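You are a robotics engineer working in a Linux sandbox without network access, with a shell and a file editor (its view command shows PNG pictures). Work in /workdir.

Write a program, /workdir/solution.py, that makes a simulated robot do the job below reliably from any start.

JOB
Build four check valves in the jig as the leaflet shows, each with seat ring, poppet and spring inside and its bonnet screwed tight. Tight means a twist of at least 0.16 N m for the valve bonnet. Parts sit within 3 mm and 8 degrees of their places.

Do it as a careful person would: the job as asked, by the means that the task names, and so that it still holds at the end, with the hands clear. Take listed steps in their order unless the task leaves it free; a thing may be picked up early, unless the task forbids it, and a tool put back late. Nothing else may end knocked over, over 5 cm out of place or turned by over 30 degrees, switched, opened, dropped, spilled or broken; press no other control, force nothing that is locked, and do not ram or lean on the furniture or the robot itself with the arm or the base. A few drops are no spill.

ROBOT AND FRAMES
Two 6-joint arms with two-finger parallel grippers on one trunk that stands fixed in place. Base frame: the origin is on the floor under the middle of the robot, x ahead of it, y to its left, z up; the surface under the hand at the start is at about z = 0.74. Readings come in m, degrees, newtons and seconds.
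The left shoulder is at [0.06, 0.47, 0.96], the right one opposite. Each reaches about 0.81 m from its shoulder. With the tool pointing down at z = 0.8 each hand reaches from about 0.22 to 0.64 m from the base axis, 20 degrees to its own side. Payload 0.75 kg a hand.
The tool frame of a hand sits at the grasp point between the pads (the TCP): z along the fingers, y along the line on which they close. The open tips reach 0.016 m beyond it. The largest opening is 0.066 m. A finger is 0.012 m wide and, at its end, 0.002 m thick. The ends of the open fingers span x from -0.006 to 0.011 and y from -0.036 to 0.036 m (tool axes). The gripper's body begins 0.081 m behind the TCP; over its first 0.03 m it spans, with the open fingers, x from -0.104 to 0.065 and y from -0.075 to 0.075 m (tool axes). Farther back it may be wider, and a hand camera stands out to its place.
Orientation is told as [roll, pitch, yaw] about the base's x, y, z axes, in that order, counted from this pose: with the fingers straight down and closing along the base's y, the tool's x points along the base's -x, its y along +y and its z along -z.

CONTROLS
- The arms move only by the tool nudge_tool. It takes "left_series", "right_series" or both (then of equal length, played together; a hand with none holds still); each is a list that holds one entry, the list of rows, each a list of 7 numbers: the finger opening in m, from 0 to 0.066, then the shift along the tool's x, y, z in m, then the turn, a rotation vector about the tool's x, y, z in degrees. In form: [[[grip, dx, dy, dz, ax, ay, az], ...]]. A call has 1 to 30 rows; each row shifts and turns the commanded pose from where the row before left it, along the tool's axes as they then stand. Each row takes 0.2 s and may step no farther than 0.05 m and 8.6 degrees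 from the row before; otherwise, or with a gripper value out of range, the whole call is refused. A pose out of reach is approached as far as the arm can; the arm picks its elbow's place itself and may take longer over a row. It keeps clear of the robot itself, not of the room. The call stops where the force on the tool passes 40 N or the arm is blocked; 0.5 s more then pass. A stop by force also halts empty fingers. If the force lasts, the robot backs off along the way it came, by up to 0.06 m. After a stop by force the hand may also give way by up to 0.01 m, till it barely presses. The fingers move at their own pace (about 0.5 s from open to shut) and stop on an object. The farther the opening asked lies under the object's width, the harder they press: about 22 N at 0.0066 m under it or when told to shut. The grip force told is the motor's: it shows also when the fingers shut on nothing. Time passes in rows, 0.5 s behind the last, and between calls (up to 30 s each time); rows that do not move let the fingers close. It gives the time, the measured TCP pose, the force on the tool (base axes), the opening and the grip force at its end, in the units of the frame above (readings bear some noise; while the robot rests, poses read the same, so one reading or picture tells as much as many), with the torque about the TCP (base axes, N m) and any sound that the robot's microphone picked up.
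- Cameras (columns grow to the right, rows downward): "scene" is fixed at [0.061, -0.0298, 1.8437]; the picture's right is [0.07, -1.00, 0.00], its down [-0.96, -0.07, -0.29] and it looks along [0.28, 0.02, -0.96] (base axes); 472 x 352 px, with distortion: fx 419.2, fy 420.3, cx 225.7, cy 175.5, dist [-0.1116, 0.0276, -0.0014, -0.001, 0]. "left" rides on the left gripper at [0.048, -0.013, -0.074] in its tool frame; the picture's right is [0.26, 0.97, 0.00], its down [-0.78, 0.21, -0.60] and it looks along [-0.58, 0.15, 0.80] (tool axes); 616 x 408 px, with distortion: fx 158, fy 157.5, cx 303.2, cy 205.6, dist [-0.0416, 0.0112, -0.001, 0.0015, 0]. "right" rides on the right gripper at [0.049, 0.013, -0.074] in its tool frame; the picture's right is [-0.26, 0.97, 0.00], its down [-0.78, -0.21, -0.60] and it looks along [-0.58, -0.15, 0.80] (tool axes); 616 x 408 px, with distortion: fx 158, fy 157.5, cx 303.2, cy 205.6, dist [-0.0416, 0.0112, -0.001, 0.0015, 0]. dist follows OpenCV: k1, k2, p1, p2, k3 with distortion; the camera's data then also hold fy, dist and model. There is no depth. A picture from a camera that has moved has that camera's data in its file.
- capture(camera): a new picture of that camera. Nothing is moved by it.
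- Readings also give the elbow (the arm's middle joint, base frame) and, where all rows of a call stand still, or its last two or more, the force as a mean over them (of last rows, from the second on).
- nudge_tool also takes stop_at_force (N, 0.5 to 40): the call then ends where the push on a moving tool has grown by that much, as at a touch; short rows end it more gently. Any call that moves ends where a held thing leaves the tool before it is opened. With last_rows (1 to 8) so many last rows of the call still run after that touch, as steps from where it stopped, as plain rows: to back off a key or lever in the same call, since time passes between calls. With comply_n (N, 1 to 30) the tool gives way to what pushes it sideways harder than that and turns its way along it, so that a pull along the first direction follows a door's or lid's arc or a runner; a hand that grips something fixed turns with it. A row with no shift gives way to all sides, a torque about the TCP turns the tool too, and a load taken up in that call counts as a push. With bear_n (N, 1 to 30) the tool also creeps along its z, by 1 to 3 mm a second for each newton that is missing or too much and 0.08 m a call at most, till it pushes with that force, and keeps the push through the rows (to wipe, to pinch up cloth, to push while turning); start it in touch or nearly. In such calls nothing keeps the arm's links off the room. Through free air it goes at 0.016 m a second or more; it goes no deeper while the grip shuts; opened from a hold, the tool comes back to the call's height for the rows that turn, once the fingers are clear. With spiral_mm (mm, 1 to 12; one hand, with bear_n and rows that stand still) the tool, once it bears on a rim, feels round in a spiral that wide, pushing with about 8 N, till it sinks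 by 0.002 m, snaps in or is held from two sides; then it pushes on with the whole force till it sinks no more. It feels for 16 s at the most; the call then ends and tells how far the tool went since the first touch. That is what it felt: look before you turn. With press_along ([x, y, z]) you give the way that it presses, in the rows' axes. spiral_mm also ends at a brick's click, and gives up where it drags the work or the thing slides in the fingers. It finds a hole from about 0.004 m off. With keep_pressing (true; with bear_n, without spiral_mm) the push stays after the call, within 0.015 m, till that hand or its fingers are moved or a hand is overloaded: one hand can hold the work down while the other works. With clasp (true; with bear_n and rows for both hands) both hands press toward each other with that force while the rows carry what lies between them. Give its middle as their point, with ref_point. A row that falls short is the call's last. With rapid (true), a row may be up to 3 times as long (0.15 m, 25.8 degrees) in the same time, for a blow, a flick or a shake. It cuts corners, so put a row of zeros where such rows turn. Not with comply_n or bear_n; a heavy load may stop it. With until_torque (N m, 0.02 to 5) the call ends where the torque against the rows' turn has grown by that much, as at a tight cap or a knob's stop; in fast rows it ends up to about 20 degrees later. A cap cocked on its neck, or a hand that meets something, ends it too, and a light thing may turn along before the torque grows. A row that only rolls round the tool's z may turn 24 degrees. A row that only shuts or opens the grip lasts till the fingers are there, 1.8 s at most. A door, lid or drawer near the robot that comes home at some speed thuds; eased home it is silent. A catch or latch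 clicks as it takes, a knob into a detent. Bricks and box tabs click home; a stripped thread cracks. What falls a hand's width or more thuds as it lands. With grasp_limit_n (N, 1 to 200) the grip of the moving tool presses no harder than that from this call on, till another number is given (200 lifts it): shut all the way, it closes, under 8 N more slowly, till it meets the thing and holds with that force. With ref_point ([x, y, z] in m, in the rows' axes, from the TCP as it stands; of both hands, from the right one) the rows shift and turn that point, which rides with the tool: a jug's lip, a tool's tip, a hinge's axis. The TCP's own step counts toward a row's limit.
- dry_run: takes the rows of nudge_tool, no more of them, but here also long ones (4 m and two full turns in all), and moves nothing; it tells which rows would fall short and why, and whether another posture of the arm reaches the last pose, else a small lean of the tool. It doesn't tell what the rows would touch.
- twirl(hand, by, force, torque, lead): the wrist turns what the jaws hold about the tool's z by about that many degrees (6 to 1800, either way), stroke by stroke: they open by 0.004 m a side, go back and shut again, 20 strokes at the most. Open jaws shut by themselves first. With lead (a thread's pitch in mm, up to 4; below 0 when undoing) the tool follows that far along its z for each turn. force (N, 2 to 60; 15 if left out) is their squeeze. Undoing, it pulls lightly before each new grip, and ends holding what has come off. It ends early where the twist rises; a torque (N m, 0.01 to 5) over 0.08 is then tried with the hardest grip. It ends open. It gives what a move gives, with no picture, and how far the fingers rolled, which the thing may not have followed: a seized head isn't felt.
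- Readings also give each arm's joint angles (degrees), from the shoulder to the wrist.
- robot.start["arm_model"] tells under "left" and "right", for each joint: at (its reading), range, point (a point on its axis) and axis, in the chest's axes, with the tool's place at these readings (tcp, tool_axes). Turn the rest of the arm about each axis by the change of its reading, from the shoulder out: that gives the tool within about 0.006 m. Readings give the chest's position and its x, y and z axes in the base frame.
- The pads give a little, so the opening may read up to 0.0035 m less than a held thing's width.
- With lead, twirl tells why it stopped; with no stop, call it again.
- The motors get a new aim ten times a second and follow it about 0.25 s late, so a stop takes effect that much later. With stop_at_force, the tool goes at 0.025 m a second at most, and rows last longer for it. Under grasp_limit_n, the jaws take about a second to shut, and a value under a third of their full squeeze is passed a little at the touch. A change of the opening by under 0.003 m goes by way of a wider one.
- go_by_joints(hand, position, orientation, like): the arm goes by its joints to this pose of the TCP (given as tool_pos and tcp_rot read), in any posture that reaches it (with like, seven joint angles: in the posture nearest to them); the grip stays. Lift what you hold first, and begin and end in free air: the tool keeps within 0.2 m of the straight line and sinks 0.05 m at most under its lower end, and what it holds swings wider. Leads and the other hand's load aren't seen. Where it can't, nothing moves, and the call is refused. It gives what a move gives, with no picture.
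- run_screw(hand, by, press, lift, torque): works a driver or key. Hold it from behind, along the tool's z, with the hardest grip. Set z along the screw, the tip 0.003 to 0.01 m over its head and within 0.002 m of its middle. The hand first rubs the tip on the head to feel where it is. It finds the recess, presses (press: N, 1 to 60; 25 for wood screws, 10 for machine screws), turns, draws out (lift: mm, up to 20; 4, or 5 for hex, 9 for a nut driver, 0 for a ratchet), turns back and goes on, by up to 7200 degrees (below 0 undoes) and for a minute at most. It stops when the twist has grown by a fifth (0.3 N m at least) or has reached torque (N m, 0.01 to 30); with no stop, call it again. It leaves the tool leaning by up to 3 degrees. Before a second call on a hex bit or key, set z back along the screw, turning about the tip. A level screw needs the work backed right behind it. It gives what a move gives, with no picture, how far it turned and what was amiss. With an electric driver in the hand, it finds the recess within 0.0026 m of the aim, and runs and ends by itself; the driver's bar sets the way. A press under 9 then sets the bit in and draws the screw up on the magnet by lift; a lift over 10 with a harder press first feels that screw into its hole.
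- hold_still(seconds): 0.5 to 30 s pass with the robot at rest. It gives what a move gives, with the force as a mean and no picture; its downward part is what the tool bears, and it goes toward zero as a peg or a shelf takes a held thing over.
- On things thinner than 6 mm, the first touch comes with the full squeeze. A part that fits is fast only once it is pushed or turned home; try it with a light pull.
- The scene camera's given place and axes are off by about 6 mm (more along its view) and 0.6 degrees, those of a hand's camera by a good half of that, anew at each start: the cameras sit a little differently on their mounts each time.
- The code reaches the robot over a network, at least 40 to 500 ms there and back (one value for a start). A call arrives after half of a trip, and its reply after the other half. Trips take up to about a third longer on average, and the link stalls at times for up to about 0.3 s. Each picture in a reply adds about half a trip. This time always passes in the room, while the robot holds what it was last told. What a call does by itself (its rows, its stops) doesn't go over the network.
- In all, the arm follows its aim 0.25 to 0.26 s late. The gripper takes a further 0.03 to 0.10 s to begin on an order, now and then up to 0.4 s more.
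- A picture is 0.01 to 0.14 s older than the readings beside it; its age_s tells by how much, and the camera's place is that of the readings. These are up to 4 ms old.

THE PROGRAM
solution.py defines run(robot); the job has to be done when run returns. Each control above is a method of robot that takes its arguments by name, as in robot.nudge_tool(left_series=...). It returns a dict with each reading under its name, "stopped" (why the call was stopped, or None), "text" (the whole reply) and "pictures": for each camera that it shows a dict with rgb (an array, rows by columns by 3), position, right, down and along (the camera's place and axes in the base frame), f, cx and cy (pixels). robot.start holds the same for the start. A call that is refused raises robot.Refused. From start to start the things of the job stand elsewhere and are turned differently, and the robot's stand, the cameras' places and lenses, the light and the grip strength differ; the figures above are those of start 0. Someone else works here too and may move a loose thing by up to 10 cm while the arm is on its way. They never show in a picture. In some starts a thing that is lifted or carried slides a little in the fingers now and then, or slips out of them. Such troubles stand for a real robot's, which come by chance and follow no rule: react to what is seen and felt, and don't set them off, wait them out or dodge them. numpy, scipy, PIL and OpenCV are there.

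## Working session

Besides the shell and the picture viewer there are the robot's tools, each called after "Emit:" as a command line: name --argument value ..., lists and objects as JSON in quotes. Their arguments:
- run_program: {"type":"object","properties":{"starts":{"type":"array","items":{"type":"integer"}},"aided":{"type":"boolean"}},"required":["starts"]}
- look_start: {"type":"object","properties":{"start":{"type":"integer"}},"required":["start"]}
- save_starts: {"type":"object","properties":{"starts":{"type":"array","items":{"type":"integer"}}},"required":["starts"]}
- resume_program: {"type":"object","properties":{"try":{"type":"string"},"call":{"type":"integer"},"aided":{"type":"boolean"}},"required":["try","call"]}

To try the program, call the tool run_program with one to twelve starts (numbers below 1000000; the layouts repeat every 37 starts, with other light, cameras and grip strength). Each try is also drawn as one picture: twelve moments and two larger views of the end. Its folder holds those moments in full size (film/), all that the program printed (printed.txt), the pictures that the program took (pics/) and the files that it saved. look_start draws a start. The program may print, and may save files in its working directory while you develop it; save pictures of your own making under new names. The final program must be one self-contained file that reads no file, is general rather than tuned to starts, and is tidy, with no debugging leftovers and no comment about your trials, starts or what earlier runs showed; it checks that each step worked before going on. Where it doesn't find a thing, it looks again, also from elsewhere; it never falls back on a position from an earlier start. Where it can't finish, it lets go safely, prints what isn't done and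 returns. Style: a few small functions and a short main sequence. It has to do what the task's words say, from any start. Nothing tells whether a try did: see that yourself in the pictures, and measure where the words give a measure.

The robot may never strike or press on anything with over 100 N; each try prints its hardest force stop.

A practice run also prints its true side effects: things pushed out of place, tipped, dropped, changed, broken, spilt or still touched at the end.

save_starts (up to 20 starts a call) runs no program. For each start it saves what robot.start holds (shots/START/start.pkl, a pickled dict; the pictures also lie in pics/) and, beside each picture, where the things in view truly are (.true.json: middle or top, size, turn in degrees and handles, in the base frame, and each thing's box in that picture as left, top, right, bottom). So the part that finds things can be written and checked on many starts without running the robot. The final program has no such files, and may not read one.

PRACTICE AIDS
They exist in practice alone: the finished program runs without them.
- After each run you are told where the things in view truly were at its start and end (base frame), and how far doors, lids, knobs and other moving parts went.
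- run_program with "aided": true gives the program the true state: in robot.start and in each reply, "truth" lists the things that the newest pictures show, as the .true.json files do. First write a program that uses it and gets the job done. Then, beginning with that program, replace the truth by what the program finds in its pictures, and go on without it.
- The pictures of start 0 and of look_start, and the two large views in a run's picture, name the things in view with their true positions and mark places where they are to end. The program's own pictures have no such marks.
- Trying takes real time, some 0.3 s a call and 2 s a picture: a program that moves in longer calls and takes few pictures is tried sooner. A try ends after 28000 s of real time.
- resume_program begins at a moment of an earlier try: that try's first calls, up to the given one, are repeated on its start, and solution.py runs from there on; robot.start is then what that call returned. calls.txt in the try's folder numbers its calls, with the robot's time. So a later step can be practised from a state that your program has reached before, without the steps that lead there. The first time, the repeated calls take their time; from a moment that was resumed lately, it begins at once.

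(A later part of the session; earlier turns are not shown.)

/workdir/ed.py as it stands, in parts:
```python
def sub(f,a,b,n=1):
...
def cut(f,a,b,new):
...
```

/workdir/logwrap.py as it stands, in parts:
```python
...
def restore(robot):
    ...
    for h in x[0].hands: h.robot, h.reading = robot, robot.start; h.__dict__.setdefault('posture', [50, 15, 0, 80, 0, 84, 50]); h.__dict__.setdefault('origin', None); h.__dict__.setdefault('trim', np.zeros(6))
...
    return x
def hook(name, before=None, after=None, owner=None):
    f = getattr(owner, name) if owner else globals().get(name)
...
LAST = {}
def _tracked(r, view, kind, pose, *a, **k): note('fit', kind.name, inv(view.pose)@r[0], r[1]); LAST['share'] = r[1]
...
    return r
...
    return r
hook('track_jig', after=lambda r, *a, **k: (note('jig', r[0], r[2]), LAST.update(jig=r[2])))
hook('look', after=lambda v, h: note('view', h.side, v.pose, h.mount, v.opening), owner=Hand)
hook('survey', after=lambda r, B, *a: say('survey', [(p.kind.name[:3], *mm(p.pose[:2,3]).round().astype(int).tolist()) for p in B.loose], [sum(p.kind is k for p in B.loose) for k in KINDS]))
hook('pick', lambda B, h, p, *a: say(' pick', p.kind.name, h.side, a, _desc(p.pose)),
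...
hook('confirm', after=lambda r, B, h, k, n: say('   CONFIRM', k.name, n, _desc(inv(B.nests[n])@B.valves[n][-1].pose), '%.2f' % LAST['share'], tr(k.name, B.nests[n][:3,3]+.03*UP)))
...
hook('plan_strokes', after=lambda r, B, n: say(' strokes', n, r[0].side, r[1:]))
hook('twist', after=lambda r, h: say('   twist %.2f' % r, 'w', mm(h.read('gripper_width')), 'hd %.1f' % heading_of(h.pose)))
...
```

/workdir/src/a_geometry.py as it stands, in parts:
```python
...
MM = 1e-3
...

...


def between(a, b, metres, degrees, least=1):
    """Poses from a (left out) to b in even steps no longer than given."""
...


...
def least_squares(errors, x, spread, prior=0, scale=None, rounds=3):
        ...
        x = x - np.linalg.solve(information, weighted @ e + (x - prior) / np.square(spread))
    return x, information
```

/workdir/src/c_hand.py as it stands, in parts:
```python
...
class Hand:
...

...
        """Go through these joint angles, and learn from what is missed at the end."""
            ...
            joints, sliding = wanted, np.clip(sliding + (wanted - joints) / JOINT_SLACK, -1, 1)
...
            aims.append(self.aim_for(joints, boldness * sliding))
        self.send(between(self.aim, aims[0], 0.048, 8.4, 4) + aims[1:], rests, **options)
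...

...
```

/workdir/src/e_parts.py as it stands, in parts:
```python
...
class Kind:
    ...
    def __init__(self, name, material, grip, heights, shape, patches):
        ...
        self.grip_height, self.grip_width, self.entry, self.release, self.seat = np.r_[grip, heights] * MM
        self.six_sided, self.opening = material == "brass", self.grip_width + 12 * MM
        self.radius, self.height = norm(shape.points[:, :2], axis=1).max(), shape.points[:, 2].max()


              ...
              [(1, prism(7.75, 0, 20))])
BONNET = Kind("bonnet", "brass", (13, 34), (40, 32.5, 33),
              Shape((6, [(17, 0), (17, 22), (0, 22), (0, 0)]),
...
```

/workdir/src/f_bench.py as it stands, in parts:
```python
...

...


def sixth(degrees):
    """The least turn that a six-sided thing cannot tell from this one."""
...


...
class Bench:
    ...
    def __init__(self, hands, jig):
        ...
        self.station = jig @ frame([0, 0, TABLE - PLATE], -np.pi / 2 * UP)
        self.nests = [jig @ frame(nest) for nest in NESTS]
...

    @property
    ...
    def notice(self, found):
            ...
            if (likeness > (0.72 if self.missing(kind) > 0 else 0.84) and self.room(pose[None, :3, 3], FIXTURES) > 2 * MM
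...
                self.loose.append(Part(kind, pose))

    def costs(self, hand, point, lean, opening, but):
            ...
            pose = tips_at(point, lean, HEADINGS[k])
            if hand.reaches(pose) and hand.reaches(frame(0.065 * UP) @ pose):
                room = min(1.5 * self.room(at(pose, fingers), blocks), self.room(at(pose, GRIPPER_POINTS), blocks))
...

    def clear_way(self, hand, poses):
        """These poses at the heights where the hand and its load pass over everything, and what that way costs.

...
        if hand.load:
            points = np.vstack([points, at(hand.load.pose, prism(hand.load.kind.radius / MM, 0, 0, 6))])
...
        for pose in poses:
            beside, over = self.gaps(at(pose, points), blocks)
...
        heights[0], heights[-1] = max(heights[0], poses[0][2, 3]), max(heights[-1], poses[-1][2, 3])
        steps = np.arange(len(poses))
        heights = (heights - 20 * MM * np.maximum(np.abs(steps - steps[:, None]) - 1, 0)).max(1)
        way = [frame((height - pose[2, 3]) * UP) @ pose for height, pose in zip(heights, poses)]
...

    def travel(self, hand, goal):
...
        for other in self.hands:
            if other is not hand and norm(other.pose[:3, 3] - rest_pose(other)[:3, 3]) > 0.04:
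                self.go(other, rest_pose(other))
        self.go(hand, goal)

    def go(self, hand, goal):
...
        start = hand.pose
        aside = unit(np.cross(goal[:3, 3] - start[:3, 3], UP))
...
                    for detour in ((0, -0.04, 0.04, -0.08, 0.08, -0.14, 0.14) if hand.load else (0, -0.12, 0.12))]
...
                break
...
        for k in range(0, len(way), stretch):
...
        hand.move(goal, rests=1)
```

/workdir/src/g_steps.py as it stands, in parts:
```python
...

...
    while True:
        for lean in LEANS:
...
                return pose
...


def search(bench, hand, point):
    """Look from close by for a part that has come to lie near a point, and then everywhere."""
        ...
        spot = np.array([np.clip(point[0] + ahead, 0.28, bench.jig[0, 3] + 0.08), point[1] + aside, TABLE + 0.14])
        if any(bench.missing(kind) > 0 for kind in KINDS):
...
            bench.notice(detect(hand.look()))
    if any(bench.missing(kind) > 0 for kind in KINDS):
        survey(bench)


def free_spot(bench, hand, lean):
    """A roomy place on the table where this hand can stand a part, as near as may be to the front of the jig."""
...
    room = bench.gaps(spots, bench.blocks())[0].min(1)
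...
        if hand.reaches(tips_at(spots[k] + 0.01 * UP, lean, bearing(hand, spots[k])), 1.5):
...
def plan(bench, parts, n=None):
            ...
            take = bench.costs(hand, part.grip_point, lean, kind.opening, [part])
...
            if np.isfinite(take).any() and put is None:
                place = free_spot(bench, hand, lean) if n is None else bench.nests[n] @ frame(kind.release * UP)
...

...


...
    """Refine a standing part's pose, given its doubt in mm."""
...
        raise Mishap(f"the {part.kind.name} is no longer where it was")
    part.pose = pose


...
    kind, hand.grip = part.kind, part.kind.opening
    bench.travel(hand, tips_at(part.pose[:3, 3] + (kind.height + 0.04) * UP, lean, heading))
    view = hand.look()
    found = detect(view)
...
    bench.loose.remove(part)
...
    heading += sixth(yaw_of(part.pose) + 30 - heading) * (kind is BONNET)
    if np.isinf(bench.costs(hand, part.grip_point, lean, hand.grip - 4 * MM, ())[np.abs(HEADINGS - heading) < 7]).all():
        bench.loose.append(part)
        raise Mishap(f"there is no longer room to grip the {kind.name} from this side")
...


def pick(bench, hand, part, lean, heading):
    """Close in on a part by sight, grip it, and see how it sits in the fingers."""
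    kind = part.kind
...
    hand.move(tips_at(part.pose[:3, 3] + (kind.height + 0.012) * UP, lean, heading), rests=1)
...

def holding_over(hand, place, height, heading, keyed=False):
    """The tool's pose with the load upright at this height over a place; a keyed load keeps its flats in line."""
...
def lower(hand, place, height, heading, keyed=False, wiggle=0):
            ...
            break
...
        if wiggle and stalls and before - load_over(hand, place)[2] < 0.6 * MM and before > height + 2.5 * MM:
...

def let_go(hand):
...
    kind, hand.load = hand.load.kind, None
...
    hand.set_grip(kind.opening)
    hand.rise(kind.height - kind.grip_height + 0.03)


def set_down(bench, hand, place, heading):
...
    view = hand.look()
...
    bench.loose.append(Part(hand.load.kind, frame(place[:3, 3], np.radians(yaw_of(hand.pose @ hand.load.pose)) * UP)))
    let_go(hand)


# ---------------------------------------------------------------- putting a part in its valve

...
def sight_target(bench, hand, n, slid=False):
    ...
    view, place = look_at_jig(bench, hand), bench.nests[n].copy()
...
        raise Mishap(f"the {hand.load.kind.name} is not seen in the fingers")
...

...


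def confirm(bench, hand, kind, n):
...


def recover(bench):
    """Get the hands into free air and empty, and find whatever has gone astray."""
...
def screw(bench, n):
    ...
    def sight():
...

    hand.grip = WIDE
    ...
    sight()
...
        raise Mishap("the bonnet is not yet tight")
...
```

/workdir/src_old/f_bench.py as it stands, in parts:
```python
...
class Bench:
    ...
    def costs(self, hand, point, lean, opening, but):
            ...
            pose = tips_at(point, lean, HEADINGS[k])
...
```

```bash
cd /workdir && python - <<'E'
from ed import *
# ---- hand
sub('c_hand.py','def steer(self, way, learn=0.5, rests=0, boldness=1, **options):','def steer(self, way, learn=0.5, rests=0, boldness=1, sinking=False, **options):')
sub('c_hand.py','''            aims.append(self.aim_for(joints, boldness * sliding))''','''            sliding[1] = 1 if sinking else sliding[1]
            aims.append(self.aim_for(joints, boldness * sliding))''')
# ---- parts
sub('e_parts.py','self.grip_width + 14 * MM','self.grip_width + 12 * MM')
sub('e_parts.py','(40, 31, 33)','(40, 32.5, 33)')
# ---- bench
sub('f_bench.py','''        self.nests = [jig @ frame(nest) for nest in NESTS]
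''','''        self.nests = [jig @ frame(nest) for nest in NESTS]
        self.failures, self.phantoms = [], []
''')
sub('f_bench.py','''                    and all(norm(part.pose[:2, 3] - pose[:2, 3]) > 20 * MM for part in self.loose)):''','''                    and all(apart_by(part.pose, pose) > 20 * MM for part in self.loose)
                    and sum(part.kind is kind and apart_by(part.pose, pose) < 10 * MM for part in self.phantoms) < 2):''')
sub('a_geometry.py','def between(','''def apart_by(a, b):
    """The level distance between two poses."""
    return norm(a[:2, 3] - b[:2, 3])


def between(''')
cut('f_bench.py','    def clear_way','    def travel','''    def clear_way(self, hand, poses):
        """These poses at the heights where the hand and its load pass over everything, and what that way costs.

        It is high enough for a part that stands where none is known; a load is best carried over bare table."""
        points = np.vstack([both_fingers(FINGER_POINTS[::3], max(hand.grip, 0.034)), GRIPPER_POINTS])
        if hand.load:
            points = np.vstack([points, at(hand.load.pose, prism(hand.load.kind.radius / MM, 0, 0, 6))])
        blocks, heights, cost = np.vstack([self.blocks(), (-2, -2, 2, 2, 46 * MM, 0)]), [], 0
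        for pose in poses:
            beside, over = self.gaps(at(pose, points), blocks)
            heights.append(pose[2, 3] + (14 if hand.load else 32) * MM - over[beside < 10 * MM].min())
            cost += 0.08 * bool(hand.load and beside[-6:, :-1].min() < 8 * MM)
        heights[0], heights[-1] = max(heights[0], poses[0][2, 3]), max(heights[-1], poses[-1][2, 3])
        steps = np.arange(len(poses))
        heights = (heights - 20 * MM * np.maximum(np.abs(steps - steps[:, None]) - 1, 0)).max(1)
        way = [frame((height - pose[2, 3]) * UP) @ pose for height, pose in zip(heights, poses)]
        return cost + np.sum(heights - TABLE) + 100 * sum(not hand.reaches(pose, 0.2) for pose in way), way

''')
cut('f_bench.py','    def travel',None,'''    def travel(self, hand, goal):
        """Send the other hand to rest, and go to a pose."""
        for other in self.hands:
            if other is not hand and norm(other.pose[:3, 3] - rest_pose(other)[:3, 3]) > 0.04:
                self.go(other, rest_pose(other))
        self.go(hand, goal)

    def go(self, hand, goal):
        """Go to a pose over everything else, with the fingers turned more upright where the arm needs that."""
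        hand.offset, ways = np.eye(4), []
        start = hand.pose
        aside = unit(np.cross(goal[:3, 3] - start[:3, 3], UP))
        for tilt in np.radians([0, 12, 24]):
            vias = [frame(aside * detour) @ pose @ frame(turn=[0, tilt, 0]) for pose in between(start, goal, 1, 360, 4)[:3]
                    for detour in ((0, -0.04, 0.04, -0.08, 0.08, -0.14, 0.14) if hand.load else (0, -0.12, 0.12))]
            ways += [self.clear_way(hand, [start] + between(start, via, 0.02, 6) + between(via, goal, 0.02, 6))
                     for via in vias if via[0, 3] > min(self.jig[0, 3] - 0.18, start[0, 3] - MM, goal[0, 3] - MM)]
            cost, way = min(ways, key=first)
            if cost < 100:
                break
        stretch = 10 if hand.load else 20
        for k in range(0, len(way), stretch):
            hand.move(*way[k:k + stretch], pace=0.018 if hand.load else 0.03)
        hand.move(goal, rests=1)
''')
sub('f_bench.py','hand.reaches(frame(0.06 * UP) @ pose)','hand.reaches(frame(0.065 * UP) @ pose)')
# ---- steps
sub('g_steps.py','table_grid((0.29, -0.4), (bench.jig[0, 3] + 0.04, 0.4), TABLE)','table_grid((bench.jig[0, 3] - 0.18, -0.4), (bench.jig[0, 3] + 0.04, 0.4), TABLE)')
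sub('g_steps.py','0.15 * norm(spots - [0.38, 0, TABLE], axis=1)','0.15 * norm(spots - bench.jig[:3, 3] + [0.12, 0, 0], axis=1)')
sub('g_steps.py','''            if np.isfinite(take).any() and put is None:''','''            for its_hand, pose, heading in bench.failures:
                take += (apart_by(pose, part.pose) < 15 * MM) * (1 + 4 * (its_hand is hand) * (np.abs(HEADINGS - heading) < 25))
            if np.isfinite(take).any() and put is None:''')
cut('g_steps.py','SLIDES =','def holding_over','''STILL, SQUEEZED, SLID = ((0, 0),) * 3, ((-3.5, 3.5), (-1, 1), (0, 0)), ((0, 0), (0, 0), (-10, 1))


def sight_loose(view, part, doubt, least=0.4):
    """Refine a standing part's pose, given its doubt in mm."""
    shifts = box_points((-doubt, doubt), (-doubt, doubt), (-0.7 * doubt, 0.7 * doubt), doubt)
    guesses = turned(part.kind, part.pose) + [frame(shift) @ part.pose for shift in shifts]
    pose, share = locate(view, part.kind, guesses, [doubt, doubt, doubt, 0, 0, 15 * part.kind.six_sided])
    if share < least:
        raise Mishap(f"the {part.kind.name} is no longer where it was")
    part.pose = pose


def approach(bench, hand, part, lean, heading):
    """Hover over a part, see it and its neighbours anew, and give the heading to grip it with."""
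    kind, hand.grip = part.kind, part.kind.opening
    bench.travel(hand, tips_at(part.pose[:3, 3] + (kind.height + 0.04) * UP, lean, heading))
    view = hand.look()
    found = detect(view)
    bench.notice([row for row in found if row[0] > 0.84])
    bench.loose.remove(part)
    bench.phantoms.append(part)
    part.pose = next((pose for _, its_kind, pose in found if its_kind is kind and apart_by(pose, part.pose) < 20 * MM), part.pose)
    sight_loose(view, part, 3.5, 0.52)
    bench.phantoms.pop()
    heading += sixth(yaw_of(part.pose) + 30 - heading) * (kind is BONNET)
    if np.isinf(bench.costs(hand, part.grip_point, lean, hand.grip - 4 * MM, ())[np.abs(HEADINGS - heading) < 7]).all():
        bench.loose.append(part)
        raise Mishap(f"there is no longer room to grip the {kind.name} from this side")
    return heading


def pick(bench, hand, part, lean, heading):
    """Close in on a part by sight, grip it, and see how it sits in the fingers."""
    kind = part.kind
    bench.failures.append((hand, part.pose, heading))
    heading = approach(bench, hand, part, lean, heading)
    hand.move(tips_at(part.pose[:3, 3] + (kind.height + 0.012) * UP, lean, heading), rests=1)
    sight_loose(hand.look(), part, 3)
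    for attempt in range(4):
        hand.settle(tips_at(part.grip_point, lean, heading), 1.3 * MM, (0.6 if kind is RING else 1.2) * MM)
        sight_loose(hand.look(), part, 1.5)
        if (np.abs(at(hand.pose, TIP) - part.grip_point) < np.array([1.6, 1.6, 1 if kind is RING else 2]) * MM).all():
            break
    else:
        raise Mishap(f"the fingers do not get down round the {kind.name}")
    hand.set_grip(0)
    if abs(hand.read("gripper_width") - kind.grip_width) > 2.5 * MM:
        raise Mishap(f"the {kind.name} was not gripped")
    hand.load, hand.origin = Part(kind, inv(hand.pose) @ part.pose), (frame(part.pose[:3, 3]), heading)
    hand.load.pose[1, 3] -= hand.load.grip_point[1]
    sight_load(hand, hand.look(), shifts=SQUEEZED)


def sight_load(hand, view, covers=(), shifts=STILL):
    """Refine the load's pose, trying shifts within these bounds (mm out, aside and up); then hide it in the view."""
    kind, tool = hand.load.kind, view.pose @ inv(hand.mount)
    if hand.read("gripper_width") < 4 * MM:
        raise Mishap(f"the {kind.name} has slipped out")
    shifts = at(frame(turn=np.radians(heading_of(tool)) * UP), box_points(*shifts, 0.4))
    guess = best_shifted(view, kind, tool @ hand.load.pose, shifts)
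    pose, share = track(view, kind, guess, [0.7, 0.7, 0.7, 2, 2, 3 * kind.six_sided], covers)
    if share < 0.5 and kind.six_sided:
        tipped = [tool @ frame(TIP, [0, tilt, 0]) @ frame(-TIP) @ inv(tool) @ guess for tilt in np.radians([0, -7, 7, -14, 14])]
        pose, share = locate(view, kind, tipped + turned(kind, guess), [1, 1, 1, 4, 4, 12], covers)
    hand.load.pose = inv(tool) @ pose
    view.hide(at(pose, kind.shape.points))
    return share


''')
sub('g_steps.py','heading, keyed), learn=0)','heading, keyed), learn=0, sinking=True)')
cut('g_steps.py','def let_go','# ---------------------------------------------------------------- putting','''def let_go(hand):
    """Ease off, open and rise."""
    kind, hand.load = hand.load.kind, None
    hand.steer([hand.joints], learn=0)
    hand.set_grip(kind.opening)
    hand.rise(kind.height - kind.grip_height + 0.03)


def set_down(bench, hand, place, heading):
    """Stand the load on the table, or just beside that place if something else has come to stand there."""
    bench.travel(hand, holding_over(hand, place, 60 * MM, heading))
    view = hand.look()
    sight_load(hand, view, shifts=SLID)
    bench.notice([row for row in detect(view) if row[0] > 0.84])
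    if any(apart_by(part.pose, place) < part.kind.radius + hand.load.kind.radius + 4 * MM for part in bench.loose):
        place = free_spot(bench, hand, lean_of(hand.pose))
        bench.travel(hand, holding_over(hand, place, 60 * MM, heading))
    hand.move(holding_over(hand, place, 14 * MM, heading), rests=1)
    sight_load(hand, hand.look(), shifts=SLID)
    lower(hand, place, -6 * MM, heading)
    bench.loose.append(Part(hand.load.kind, frame(place[:3, 3], np.radians(yaw_of(hand.pose @ hand.load.pose)) * UP)))
    let_go(hand)


''')
sub('f_bench.py','def sixth(','''def lean_of(tool):
    return np.degrees(np.arctan2(-tool[2, 0], -tool[2, 2]))


def sixth(''')
sub('g_steps.py','SLIDES if slid else ((0, 0),) * 3','SLID if slid else STILL')
cut('g_steps.py','def confirm','def recover','''def sight_placed(bench, hand, kind, n, heights):
    """Look for a part on top of valve n at one of these heights. Gives its pose, or None."""
    view, covers = look_at_jig(bench, hand), covers_of(bench, n, KINDS.index(kind))
    guesses = [pose for height in heights for pose in turned(kind, bench.nests[n] @ frame(height * UP))]
    pose, share = locate(view, kind, guesses, [1, 1, 2, 0, 0, 15 * kind.six_sided], covers)
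    return pose if share > (0.4 if kind.six_sided else 0.3) else None


def confirm(bench, hand, kind, n):
    """See that a part rests in its place; if it is not seen, look from above, and then whether it has gone astray."""
    seat = bench.nests[n] @ frame(kind.seat * UP)
    pose = sight_placed(bench, hand, kind, n, [kind.seat])
    if pose is None:
        bench.travel(hand, looking_at(hand, seat[:3, 3] + [0.01, 0, 0.075]))
        pose = sight_placed(bench, hand, kind, n, [kind.seat])
    if pose is None:
        search(bench, hand, seat[:3, 3])
        if bench.missing(kind) <= 0:
            raise Mishap(f"the {kind.name} has not stayed in the valve")
    bench.valves[n].append(Part(kind, seat if pose is None else pose))


''')
sub('g_steps.py','''def search(bench, hand, point):''','''def looking_at(hand, point):
    """The most upright pose with the fingertips at a point, or as near to it as the arm gets."""
    while True:
        for lean in LEANS:
            pose = tips_at(point, lean, bearing(hand, point))
            if hand.reaches(pose):
                return pose
        point = point + 0.02 * unit(rest_pose(hand)[:3, 3] - point)


def search(bench, hand, point):''')
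cut('g_steps.py','''        poses = [pose for pose in (tips_at(spot''','''    if any(bench.missing(kind) > 0 for kind in KINDS):
        survey''','''        if any(bench.missing(kind) > 0 for kind in KINDS):
            bench.travel(hand, looking_at(hand, spot))
            bench.notice(detect(hand.look()))
''')
sub('g_steps.py','''        bench.valves[n].pop()
        confirm(bench, hand, BONNET, n)
        bonnet.pose = bench.valves[n][-1].pose
''','''        pose = sight_placed(bench, hand, BONNET, n, [30.5 * MM, TIGHT_HEIGHT, BONNET.seat])
        if pose is None:
            raise Mishap("the bonnet is not seen on its valve")
        bonnet.pose = pose
''')
sub('g_steps.py','PLATE + TIGHT_HEIGHT + 1.5 * MM','PLATE + TIGHT_HEIGHT + 2 * MM')
# ---- logging
sub('/workdir/logwrap.py',"hook('plan_strokes'","hook('sight_placed', after=lambda r, B, h, k, n, *a: say('   placed', k.name, n, r is not None and _desc(inv(B.nests[n])@r), '%.2f' % LAST['share']))\nhook('plan_strokes'")
sub('/workdir/logwrap.py',"hook('track', after=_tracked)","""_track = track; _locate = locate
def track(view, kind, *a, **k):
    r = _track(view, kind, *a, **k)
    if not LAST.get('multi'): _tracked(r, view, kind, None)
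    return r
def locate(view, kind, *a, **k):
    LAST['multi'] = True; r = _locate(view, kind, *a, **k); LAST['multi'] = False; _tracked(r, view, kind, None)
    return r""")
sub('/workdir/logwrap.py',"    return x\ndef hook","    x[0].__dict__.setdefault('failures', []); x[0].__dict__.setdefault('phantoms', [])\n    return x\ndef hook")
sub('/workdir/logwrap.py',"say('survey', [(p.kind.name,","say('survey', [(p.kind.name[:3],")
E
./mk.sh; python - <<'E'
from devlib import *
print(lean_of(leaning([0,0,0],30,40)), lean_of(leaning([0,0,0],30,40)@frame(turn=[0,.2,0])))
E
cat t49.py
```

```text
29.999999999999996 18.540844097383534
from t45 import *
# offline: all planning and routes of whole jobs, with perfect motion
class H2(Hand):
    pose=property(lambda s:s._p)
    def move(s,*goals,**k):
        if not all(s.reaches(g,0) for g in goals): print('   UNREACHABLE',s.side,[(mm(g[:3,3]),np.degrees(s.joints_for(g)).round()) for g in goals if not s.reaches(g,0)][:1],'load' if s.load else '')
        s._p=goals[-1]; s.top=max(getattr(s,'top',0),*[(g@s.load.pose)[2,3] for g in goals]) if s.load else 0
def carry(B,way,n):
    h,p,lean,a,place,b=way; k=p.kind; h.grip=k.opening; B.travel(h,tips_at(p.pose[:3,3]+(k.height+.04)*UP,lean,a)); h._p=tips_at(p.grip_point,lean,a); B.loose.remove(p)
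    h.load=Part(k,inv(h._p)@p.pose); h.grip=0; t=time.time()
    B.travel(h,holding_over(h,place if n is None else B.nests[n],.014+(0 if n is None else k.entry),b,k is BODY and n is not None)); new=h._p@h.load.pose; top=h.top; h.load=None; h._p=frame(.04*UP)@h._p
    (B.loose if n is None else B.valves[n]).append(Part(k,frame(place[:3,3],np.radians(yaw_of(new))*UP) if n is None else B.nests[n]@frame(k.seat*UP)))
    return '%s%s%d%s(%d)'%(k.name[:2],h.side[0],lean,'' if n is not None else '>%s'%mm(place[:2,3]).round(),(top-TABLE)*1e3)
for s in map(int,sys.argv[1:]):
    B=bench_of(s); t=time.time(); out=[]; rng=np.random.default_rng(s)
    for h in B.hands: h.__class__=H2; h._p=rest_pose(h)
    for k in KINDS:
        while B.missing(k)<0: B.loose.remove(B.of_kind(k)[0])
        while B.missing(k)>0:
            p=np.r_[rng.uniform(.28,.66),rng.uniform(-.05,.47) if k.six_sided else rng.uniform(-.4,.1),TABLE]
            if B.gaps(p[None],B.blocks())[0].min()>.03: B.loose.append(Part(k,frame(p,rng.uniform(0,1)*UP)))
    for p in [p for p in B.loose if (np.abs(at(inv(B.station),p.pose[:3,3])[:2]-(.1,0))<(.06,.135)).all()]:
        w=plan(B,[p]); out.append(carry(B,w,None) if w else 'NOCLEAR')
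    for k in KINDS:
        for n in np.argsort([abs(x[1,3]) for x in B.nests]):
            for turn in range(3):
                w=plan(B,B.of_kind(k),n)
                if w: out.append(carry(B,w,n)); break
                w=plan(B,B.of_kind(k))
                if not w: out.append('NOPLAN %s'%[mm(p.pose[:2,3]) for p in B.of_kind(k)]); break
                out.append(carry(B,w,None))
            if k is BONNET:
                try: r=plan_strokes(B,n); out.append('S%s%d/%d'%(r[0].side[0],r[1],r[2]))
                except Stuck: out.append('NOSCREW')
    print(s,B.jig[:2,3],'%.0f s'%(time.time()-t),' '.join(out),flush=True)
# fixed poses
h=B.hands[0]
print([h.reaches(tips_at([x+a,y+b,.94],lean,hd),.3) for a,b in ((0, 0), (-0.05, 0.09), (0.02, -0.07)) for x,y,lean,hd in ((0.33, 0.36, 8, 0), (0.33, 0.1, 8, -10), (0.48, 0.1, 25, -20), (0.47, 0.36, 15, 0), (0.6, 0.36, 24, 0))],h.reaches(rest_pose(h)))
for s in LAY:
    J=LAY[s][0]; print(s,[[int(h.reaches(tips_at(J[:3,3]+[-back,side*h.sign,height],lean,hd*h.sign),0)) for back,side,height,lean,hd in ((0.05, 0.06, 0.15, 30, -45), (0.02, 0.1, 0.14, 32, -75), (0.04, 0.05, 0.12, 35, -15),(0.15, 0.2, 0.15, 45, -25), (0.06, 0.16, 0.13, 25, -40), (0.03, 0.07, 0.11, 30, -45))] for h in B.hands])
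```

```bash
cd /workdir && ls && wc -l src/*.py && cat mk.sh && cat src/g_steps.py
```

```text
armdev.py
base.py
devlib.py
devlib_old.py
ds.py
e1.py
e10.py
e11.py
e12.py
e13.py
e2.py
e3.py
e4.py
e5.py
e6.py
e7.py
e8.py
e9.py
ed.py
fitbox.py
kin.py
lay12.pkl
lib.py
log.txt
logwrap.py
logwrap_old.py
mk.sh
o1.txt
o2.txt
pics
plot.py
runs
shots
show.py
solution.py
src
src_old
st015.txt
start0
state.py
sv12.pkl
t1.pkl
t1.py
t10.py
t11.py
t12.py
t13.py
t14.py
t15.py
t16.py
t17.py
t18.py
t19.py
t2.pkl
t2.py
t20.pkl
t20.py
t21.py
t22.py
t23.py
t24.py
t25.py
t26.py
t27.py
t28.py
t29.py
t3.py
t30.py
t31.py
t32.py
t33.py
t34.py
t35.py
t36.py
t37.py
t4.pkl
t4.py
t40.py
t41.py
t42.py
t43.py
t44.py
t45.py
t46.py
t47.py
t48.py
t49.py
t5.py
t50.py
t51.py
t52.py
t53.py
t54.py
t6.py
t7.py
t8.py
t9.py
up.py
v
vis.py
x.py
   98 src/a_geometry.py
  123 src/b_view.py
  169 src/c_hand.py
  140 src/d_calibrate.py
  162 src/e_parts.py
  157 src/f_bench.py
  427 src/g_steps.py
 1276 total
#!/bin/bash
# mk.sh [run step]: development build, optionally resuming at a step of an earlier run
cd /workdir; cat src/[a-y]_*.py > solution.py
if [ -n "$1" ]; then python - "$1" "$2" <<'P'
import sys,pickle,base64
L=pickle.load(open(sys.argv[1]+'/log.pkl','rb'))
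c=[r['note'] for n,k,r in L if n=='note' and r['note'][:2]==('checkpoint',sys.argv[2])][-1]
open('solution.py','a').write('\nSTATE=%r\nSKIP=%r\nBASE=%d\n'%(base64.b64encode(c[3]).decode(),c[1],c[2])); print('resume at call',c[2])
P
fi
[ -n "$EXP" ] && cat $EXP >> solution.py
cat logwrap.py >> solution.py


# ---------------------------------------------------------------- looking round and planning

def set_up(hands):
    """Calibrate both arms at the jig."""
    sightings = []
    for hand in hands:
        hand.jump(rest_pose(hand))
    for hand in hands:
        jig = calibrate(hand, sightings)
        hand.move(rest_pose(hand), pace=0.04)
    return Bench(hands, jig)


def survey(bench):
    """Look over the whole bench with both hands and list the loose parts anew; look from elsewhere if some are short."""
    found = []
    for ahead, aside in ((0, 0), (-0.05, 0.09), (0.02, -0.07)):
        for hand in bench.hands:
            bench.travel(hand, rest_pose(hand))
            hand.grip = 0
            for x, y, lean, heading in ((0.33, 0.36, 8, 0), (0.33, 0.1, 8, -10), (0.48, 0.1, 25, -20), (0.47, 0.36, 15, 0), (0.6, 0.36, 24, 0)):
                hand.move(tips_at([x + ahead, (y + aside) * hand.sign, 0.94], lean, heading * hand.sign), rests=1, pace=0.03)
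                found += detect(hand.look())
        bench.loose = []
        bench.notice(apart(found))
        if all(bench.missing(kind) <= 0 for kind in KINDS):
            return


def looking_at(hand, point):
    """The most upright pose with the fingertips at a point, or as near to it as the arm gets."""
    while True:
        for lean in LEANS:
            pose = tips_at(point, lean, bearing(hand, point))
            if hand.reaches(pose):
                return pose
        point = point + 0.02 * unit(rest_pose(hand)[:3, 3] - point)


def search(bench, hand, point):
    """Look from close by for a part that has come to lie near a point, and then everywhere."""
    hand.grip = 0
    for ahead, aside in ((0, 0), (-0.07, 0.05), (-0.04, -0.08), (0.05, 0)):
        spot = np.array([np.clip(point[0] + ahead, 0.28, bench.jig[0, 3] + 0.08), point[1] + aside, TABLE + 0.14])
        if any(bench.missing(kind) > 0 for kind in KINDS):
            bench.travel(hand, looking_at(hand, spot))
            bench.notice(detect(hand.look()))
    if any(bench.missing(kind) > 0 for kind in KINDS):
        survey(bench)


def free_spot(bench, hand, lean):
    """A roomy place on the table where this hand can stand a part, as near as may be to the front of the jig."""
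    spots = table_grid((bench.jig[0, 3] - 0.18, -0.4), (bench.jig[0, 3] + 0.04, 0.4), TABLE)[::8, ::8].reshape(-1, 3)
    room = bench.gaps(spots, bench.blocks())[0].min(1)
    for k in np.argsort(0.15 * norm(spots - bench.jig[:3, 3] + [0.12, 0, 0], axis=1) - np.minimum(room, 0.045)):
        if hand.reaches(tips_at(spots[k] + 0.01 * UP, lean, bearing(hand, spots[k])), 1.5):
            break
    return frame(spots[k])


def plan(bench, parts, n=None):
    """The least awkward way to bring one of these parts to nest n, or else to a free spot.

    Gives hand, part, lean, the heading to take it, the place and the heading to put it; or None."""
    options = []
    for hand, lean in itertools.product(bench.hands, LEANS):
        put = None
        for part in parts:
            kind = part.kind
            take = bench.costs(hand, part.grip_point, lean, kind.opening, [part])
            for its_hand, pose, heading in bench.failures:
                take += (apart_by(pose, part.pose) < 15 * MM) * (1 + 4 * (its_hand is hand) * (np.abs(HEADINGS - heading) < 25))
            if np.isfinite(take).any() and put is None:
                place = free_spot(bench, hand, lean) if n is None else bench.nests[n] @ frame(kind.release * UP)
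                put = bench.costs(hand, at(place, kind.grip_height * UP), lean, kind.opening, () if n is None else bench.valves[n])
            if put is not None:
                cost = take[:, None] + put + lean / (7 if kind is RING else 15) + np.abs(HEADINGS[:, None] - HEADINGS) / 200
                if kind is BODY and n is not None:
                    cost[np.abs(sixth(HEADINGS[:, None] - yaw_of(part.pose) - HEADINGS + yaw_of(place))) > 2.5] = np.inf
                if kind is BONNET:
                    cost[np.abs(sixth(HEADINGS - yaw_of(part.pose) + 30)) > 2.5] = np.inf
                i, j = np.unravel_index(cost.argmin(), cost.shape)
                options.append((cost[i, j], hand, part, lean, HEADINGS[i], place, HEADINGS[j]))
    cost, *best = min(options, key=first, default=[np.inf])
    return best if np.isfinite(cost) else None


# ---------------------------------------------------------------- taking a part and setting it down

STILL, SQUEEZED, SLID = ((0, 0),) * 3, ((-3.5, 3.5), (-1, 1), (0, 0)), ((0, 0), (0, 0), (-10, 1))


def sight_loose(view, part, doubt, least=0.4):
    """Refine a standing part's pose, given its doubt in mm."""
    shifts = box_points((-doubt, doubt), (-doubt, doubt), (-0.7 * doubt, 0.7 * doubt), doubt)
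    guesses = turned(part.kind, part.pose) + [frame(shift) @ part.pose for shift in shifts]
    pose, share = locate(view, part.kind, guesses, [doubt, doubt, doubt, 0, 0, 15 * part.kind.six_sided])
    if share < least:
        raise Mishap(f"the {part.kind.name} is no longer where it was")
    part.pose = pose


def approach(bench, hand, part, lean, heading):
    """Hover over a part, see it and its neighbours anew, and give the heading to grip it with."""
    kind, hand.grip = part.kind, part.kind.opening
    bench.travel(hand, tips_at(part.pose[:3, 3] + (kind.height + 0.04) * UP, lean, heading))
    view = hand.look()
    found = detect(view)
    bench.notice([row for row in found if row[0] > 0.84])
    bench.loose.remove(part)
    bench.phantoms.append(part)
    part.pose = next((pose for _, its_kind, pose in found if its_kind is kind and apart_by(pose, part.pose) < 20 * MM), part.pose)
    sight_loose(view, part, 3.5, 0.52)
    bench.phantoms.pop()
    heading += sixth(yaw_of(part.pose) + 30 - heading) * (kind is BONNET)
    if np.isinf(bench.costs(hand, part.grip_point, lean, hand.grip - 4 * MM, ())[np.abs(HEADINGS - heading) < 7]).all():
        bench.loose.append(part)
        raise Mishap(f"there is no longer room to grip the {kind.name} from this side")
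    return heading


def pick(bench, hand, part, lean, heading):
    """Close in on a part by sight, grip it, and see how it sits in the fingers."""
    kind = part.kind
    bench.failures.append((hand, part.pose, heading))
    heading = approach(bench, hand, part, lean, heading)
    hand.move(tips_at(part.pose[:3, 3] + (kind.height + 0.012) * UP, lean, heading), rests=1)
    sight_loose(hand.look(), part, 3)
    for attempt in range(4):
        hand.settle(tips_at(part.grip_point, lean, heading), 1.3 * MM, (0.6 if kind is RING else 1.2) * MM)
        sight_loose(hand.look(), part, 1.5)
        if (np.abs(at(hand.pose, TIP) - part.grip_point) < np.array([1.6, 1.6, 1 if kind is RING else 2]) * MM).all():
            break
    else:
        raise Mishap(f"the fingers do not get down round the {kind.name}")
    hand.set_grip(0)
    if abs(hand.read("gripper_width") - kind.grip_width) > 2.5 * MM:
        raise Mishap(f"the {kind.name} was not gripped")
    hand.load, hand.origin = Part(kind, inv(hand.pose) @ part.pose), (frame(part.pose[:3, 3]), heading)
    hand.load.pose[1, 3] -= hand.load.grip_point[1]
    sight_load(hand, hand.look(), shifts=SQUEEZED)


def sight_load(hand, view, covers=(), shifts=STILL):
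    """Refine the load's pose, trying shifts within these bounds (mm out, aside and up); then hide it in the view."""
    kind, tool = hand.load.kind, view.pose @ inv(hand.mount)
    if hand.read("gripper_width") < 4 * MM:
        raise Mishap(f"the {kind.name} has slipped out")
    shifts = at(frame(turn=np.radians(heading_of(tool)) * UP), box_points(*shifts, 0.4))
    guess = best_shifted(view, kind, tool @ hand.load.pose, shifts)
    pose, share = track(view, kind, guess, [0.7, 0.7, 0.7, 2, 2, 3 * kind.six_sided], covers)
    if share < 0.5 and kind.six_sided:
        tipped = [tool @ frame(TIP, [0, tilt, 0]) @ frame(-TIP) @ inv(tool) @ guess for tilt in np.radians([0, -7, 7, -14, 14])]
        pose, share = locate(view, kind, tipped + turned(kind, guess), [1, 1, 1, 4, 4, 12], covers)
    hand.load.pose = inv(tool) @ pose
    view.hide(at(pose, kind.shape.points))
    return share


def holding_over(hand, place, height, heading, keyed=False):
    """The tool's pose with the load upright at this height over a place; a keyed load keeps its flats in line."""
    turn = heading - heading_of(place @ inv(hand.load.pose))
    return place @ frame(height * UP, np.radians(turn - keyed * sixth(turn)) * UP) @ inv(hand.load.pose)


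def load_over(hand, place):
    return at(inv(place) @ hand.pose, hand.load.pose[:3, 3])


def lower(hand, place, height, heading, keyed=False, wiggle=0):
    """Lower the load by small steps until its foot is at this height over a place, or rests on something."""
    stalls = 0
    for _ in range(20):
        before = load_over(hand, place)[2]
        if before < height + 0.7 * MM or stalls == 3:
            break
        hand.move(holding_over(hand, place, max(before - (3 + stalls) * MM, height - MM), heading, keyed), learn=0, sinking=True)
        if wiggle and stalls and before - load_over(hand, place)[2] < 0.6 * MM and before > height + 2.5 * MM:
            hand.wiggle(wiggle + stalls * MM)
        stalls = stalls + 1 if before - load_over(hand, place)[2] < 0.6 * MM else 0


def let_go(hand):
    """Ease off, open and rise."""
    kind, hand.load = hand.load.kind, None
    hand.steer([hand.joints], learn=0)
    hand.set_grip(kind.opening)
    hand.rise(kind.height - kind.grip_height + 0.03)


def set_down(bench, hand, place, heading):
    """Stand the load on the table, or just beside that place if something else has come to stand there."""
    bench.travel(hand, holding_over(hand, place, 60 * MM, heading))
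    view = hand.look()
    sight_load(hand, view, shifts=SLID)
    bench.notice([row for row in detect(view) if row[0] > 0.84])
    if any(apart_by(part.pose, place) < part.kind.radius + hand.load.kind.radius + 4 * MM for part in bench.loose):
        place = free_spot(bench, hand, lean_of(hand.pose))
        bench.travel(hand, holding_over(hand, place, 60 * MM, heading))
    hand.move(holding_over(hand, place, 14 * MM, heading), rests=1)
    sight_load(hand, hand.look(), shifts=SLID)
    lower(hand, place, -6 * MM, heading)
    bench.loose.append(Part(hand.load.kind, frame(place[:3, 3], np.radians(yaw_of(hand.pose @ hand.load.pose)) * UP)))
    let_go(hand)


# ---------------------------------------------------------------- putting a part in its valve

def covers_of(bench, n, count=None):
    return [(NEST, bench.nests[n])] + [(part.kind.shape, part.pose) for part in bench.valves[n][:count]]


def look_at_jig(bench, hand):
    """Take a picture, and correct the arm's readings by where it shows the jig."""
    view = hand.look()
    plain = view.hidden.copy()
    for part in bench.parts:
        view.hide(at(part.pose, part.kind.shape.points))
    if hand.load:
        view.hide(at(hand.load.pose, hand.load.kind.shape.points), inv(hand.mount))
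    seen, _, share = track_jig(view, inv(view.pose) @ bench.jig, (5, 3, 2, 1.5))
    if share < 0.45:
        raise Mishap("the jig is not where it was")
    hand.offset = bench.jig @ inv(view.pose @ seen) @ hand.offset
    view.pose, view.hidden = bench.jig @ inv(seen), plain
    return view


def sight_target(bench, hand, n, slid=False):
    """Look at the load and at what it is to go in or on. Gives the pose, on the nest's floor, to centre it on."""
    view, place = look_at_jig(bench, hand), bench.nests[n].copy()
    if sight_load(hand, view, covers_of(bench, n), SLID if slid else STILL) < 0.3 and slid:
        raise Mishap(f"the {hand.load.kind.name} is not seen in the fingers")
    if bench.valves[n]:
        index = 2 if hand.load.kind is SPRING else 0
        guide = bench.valves[n][index]
        pose, share = track(view, guide.kind, guide.pose, [1, 1, 0.5, 0, 0, 2 * guide.kind.six_sided], covers_of(bench, n, index))
        place[:2, 3] = (pose if share > 0.35 else guide.pose)[:2, 3]
    return place


def insert(bench, hand, n, heading):
    """Carry the load to a nest, feel it in, and let go once it is seen to be inside."""
    kind, keyed = hand.load.kind, hand.load.kind is BODY
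    bench.travel(hand, holding_over(hand, bench.nests[n], kind.entry + 14 * MM, heading, keyed))
    place = sight_target(bench, hand, n, slid=True)
    for _ in range(6):
        hand.move(holding_over(hand, place, kind.entry + 5 * MM, heading, keyed), rests=1)
        place = sight_target(bench, hand, n)
        hand.settle(holding_over(hand, place, kind.entry + 2.5 * MM, heading, keyed), 0.6 * MM, 1.5 * MM, 10)
        lower(hand, place, kind.release, heading, keyed, 3 * MM)
        miss = load_over(hand, sight_target(bench, hand, n))
        if miss[2] < (kind.entry + kind.release) / 2 + MM and norm(miss[:2]) < 2.2 * MM:
            return let_go(hand)
    raise Mishap(f"the {kind.name} does not go in")


def sight_placed(bench, hand, kind, n, heights):
    """Look for a part on top of valve n at one of these heights. Gives its pose, or None."""
    view, covers = look_at_jig(bench, hand), covers_of(bench, n, KINDS.index(kind))
    guesses = [pose for height in heights for pose in turned(kind, bench.nests[n] @ frame(height * UP))]
    pose, share = locate(view, kind, guesses, [1, 1, 2, 0, 0, 15 * kind.six_sided], covers)
    return pose if share > (0.4 if kind.six_sided else 0.3) else None


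def confirm(bench, hand, kind, n):
    """See that a part rests in its place; if it is not seen, look from above, and then whether it has gone astray."""
    seat = bench.nests[n] @ frame(kind.seat * UP)
    pose = sight_placed(bench, hand, kind, n, [kind.seat])
    if pose is None:
        bench.travel(hand, looking_at(hand, seat[:3, 3] + [0.01, 0, 0.075]))
        pose = sight_placed(bench, hand, kind, n, [kind.seat])
    if pose is None:
        search(bench, hand, seat[:3, 3])
        if bench.missing(kind) <= 0:
            raise Mishap(f"the {kind.name} has not stayed in the valve")
    bench.valves[n].append(Part(kind, seat if pose is None else pose))


def recover(bench):
    """Get the hands into free air and empty, and find whatever has gone astray."""
    for hand in bench.hands:
        width = hand.read("gripper_width")
        if width < 4 * MM:
            hand.load = None
        elif hand.grip == 0 and not hand.load:
            hand.set_grip(min(OPEN, width + 14 * MM))
        if hand.adrift or hand.pose[2, 3] < TABLE + 0.1:
            hand.rise(0.03)
        if hand.load:
            set_down(bench, hand, *hand.origin)
    hand = min(bench.hands, key=lambda hand: hand.pose[2, 3])
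    search(bench, hand, at(hand.pose, TIP))


def persist(bench, step, *details):
    """Do a step, and after a mishap clear up and begin it again."""
    for attempt in range(12):
        try:
            if attempt:
                recover(bench)
            return step(bench, *details)
        except Mishap as mishap:
            trouble = mishap
            print("trying again:", mishap)
    raise Stuck(str(trouble))


def move_aside(bench, parts):
    """Stand one of these parts on a free spot. False if there is no way to."""
    way = plan(bench, parts)
    if way:
        hand, part, lean, take, place, put = way
        pick(bench, hand, part, lean, take)
        set_down(bench, hand, place, put)
    return bool(way)


def clear_behind_jig(bench):
    """Fetch the parts from between the jig and the leaflet, where built valves would bar the way."""
    for _ in range(8):
        behind = [part for part in bench.loose if (np.abs(at(inv(bench.station), part.pose[:3, 3])[:2] - (0.1, 0)) < (0.06, 0.135)).all()]
        if not any(move_aside(bench, [part]) for part in behind):
            return


def fit(bench, kind, n):
    """Bring a part of this kind into valve n, by way of a free spot if no one hand reaches both."""
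    for turn in range(1, 6):
        way = plan(bench, bench.of_kind(kind), n)
        if way:
            hand, part, lean, take, _, put = way
            pick(bench, hand, part, lean, take)
            insert(bench, hand, n, put)
            return confirm(bench, hand, kind, n)
        if turn == 3 or not move_aside(bench, bench.of_kind(kind)):
            survey(bench)
    raise Stuck(f"no {kind.name} is to be found within reach")


# ---------------------------------------------------------------- screwing a bonnet tight

WIDE, TIGHT_HEIGHT, TIGHT_TWIST = 0.05, 28 * MM, 0.35


def plan_strokes(bench, n):
    """The hand, lean and middle heading with most room for strokes of a sixth of a turn."""
    options = []
    for hand in bench.hands:
        for lean in LEANS:
            costs = bench.costs(hand, at(bench.nests[n], 44 * MM * UP), lean, WIDE, bench.valves[n])
            worst = np.max([np.roll(costs, k) for k in range(-6, 7)], 0) + lean / 15
            options.append((worst.min(), hand, lean, HEADINGS[worst.argmin()]))
    cost, *best = min(options, key=first)
    if np.isinf(cost):
        raise Stuck("there is no room to turn the bonnet")
    return best


def twist(hand):
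    return hand.read("moment") @ hand.pose[:3, 2]


def screw(bench, n):
    """Turn a bonnet clockwise stroke by stroke until it is felt to be tight and seen to be down."""
    hand, lean, middle = plan_strokes(bench, n)
    bonnet = bench.valves[n][-1]

    def arc(start, end, height=44 * MM):
        return [tips_at(np.r_[bonnet.pose[:2, 3], PLATE + height], lean, heading)
                for heading in np.linspace(start, end, 2 + int(abs(end - start) / 5))]

    def sight():
        pose = sight_placed(bench, hand, BONNET, n, [30.5 * MM, TIGHT_HEIGHT, BONNET.seat])
        if pose is None:
            raise Mishap("the bonnet is not seen on its valve")
        bonnet.pose = pose

    hand.grip = WIDE
    bench.travel(hand, arc(middle, middle, 0.095)[0])
    sight()
    start = middle + sixth(yaw_of(bonnet.pose) + 30 - middle)
    hand.move(*arc(middle, start, 0.085))
    for stroke in range(30):
        hand.settle(arc(start, start)[0], MM, MM, 4)
        if stroke % 6 == 0:
            look_at_jig(bench, hand)
            hand.settle(arc(start, start)[0], MM, MM, 4)
        hand.set_grip(0)
        try:
            hand.move(*arc(start, middle - 30)[1:], learn=0.3, rests=2, until_torque=0.25)
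        except Stopped:
            pivot = frame(bonnet.pose[:3, 3] + hand.aim[:3, 3] - hand.pose[:3, 3])
            for _ in range(3):
                if twist(hand) > -TIGHT_TWIST:
                    hand.send([pivot @ frame(turn=np.radians(-3) * UP) @ inv(pivot) @ hand.aim], rests=3)
        felt = -twist(hand)
        hand.set_grip(WIDE)
        if felt > TIGHT_TWIST or hand.adrift:
            break
        start = middle + 30
        hand.move(*arc(middle - 30, start)[1:])
    hand.rise(0.05)
    sight()
    if felt < TIGHT_TWIST or bonnet.pose[2, 3] > PLATE + TIGHT_HEIGHT + 2 * MM:
        raise Mishap("the bonnet is not yet tight")


def run(robot):
    bench = set_up([Hand(robot, side) for side in SHOULDER])
    survey(bench)
    order = np.argsort([abs(nest[1, 3]) for nest in bench.nests])
    try:
        persist(bench, clear_behind_jig)
        for kind in KINDS:
            for n in order:
                persist(bench, fit, kind, n)
                if kind is BONNET:
                    persist(bench, screw, n)
    except Stuck as reason:
        print("not done:", reason)
    persist(bench, recover)
    for hand in bench.hands:
        bench.travel(hand, rest_pose(hand))
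```

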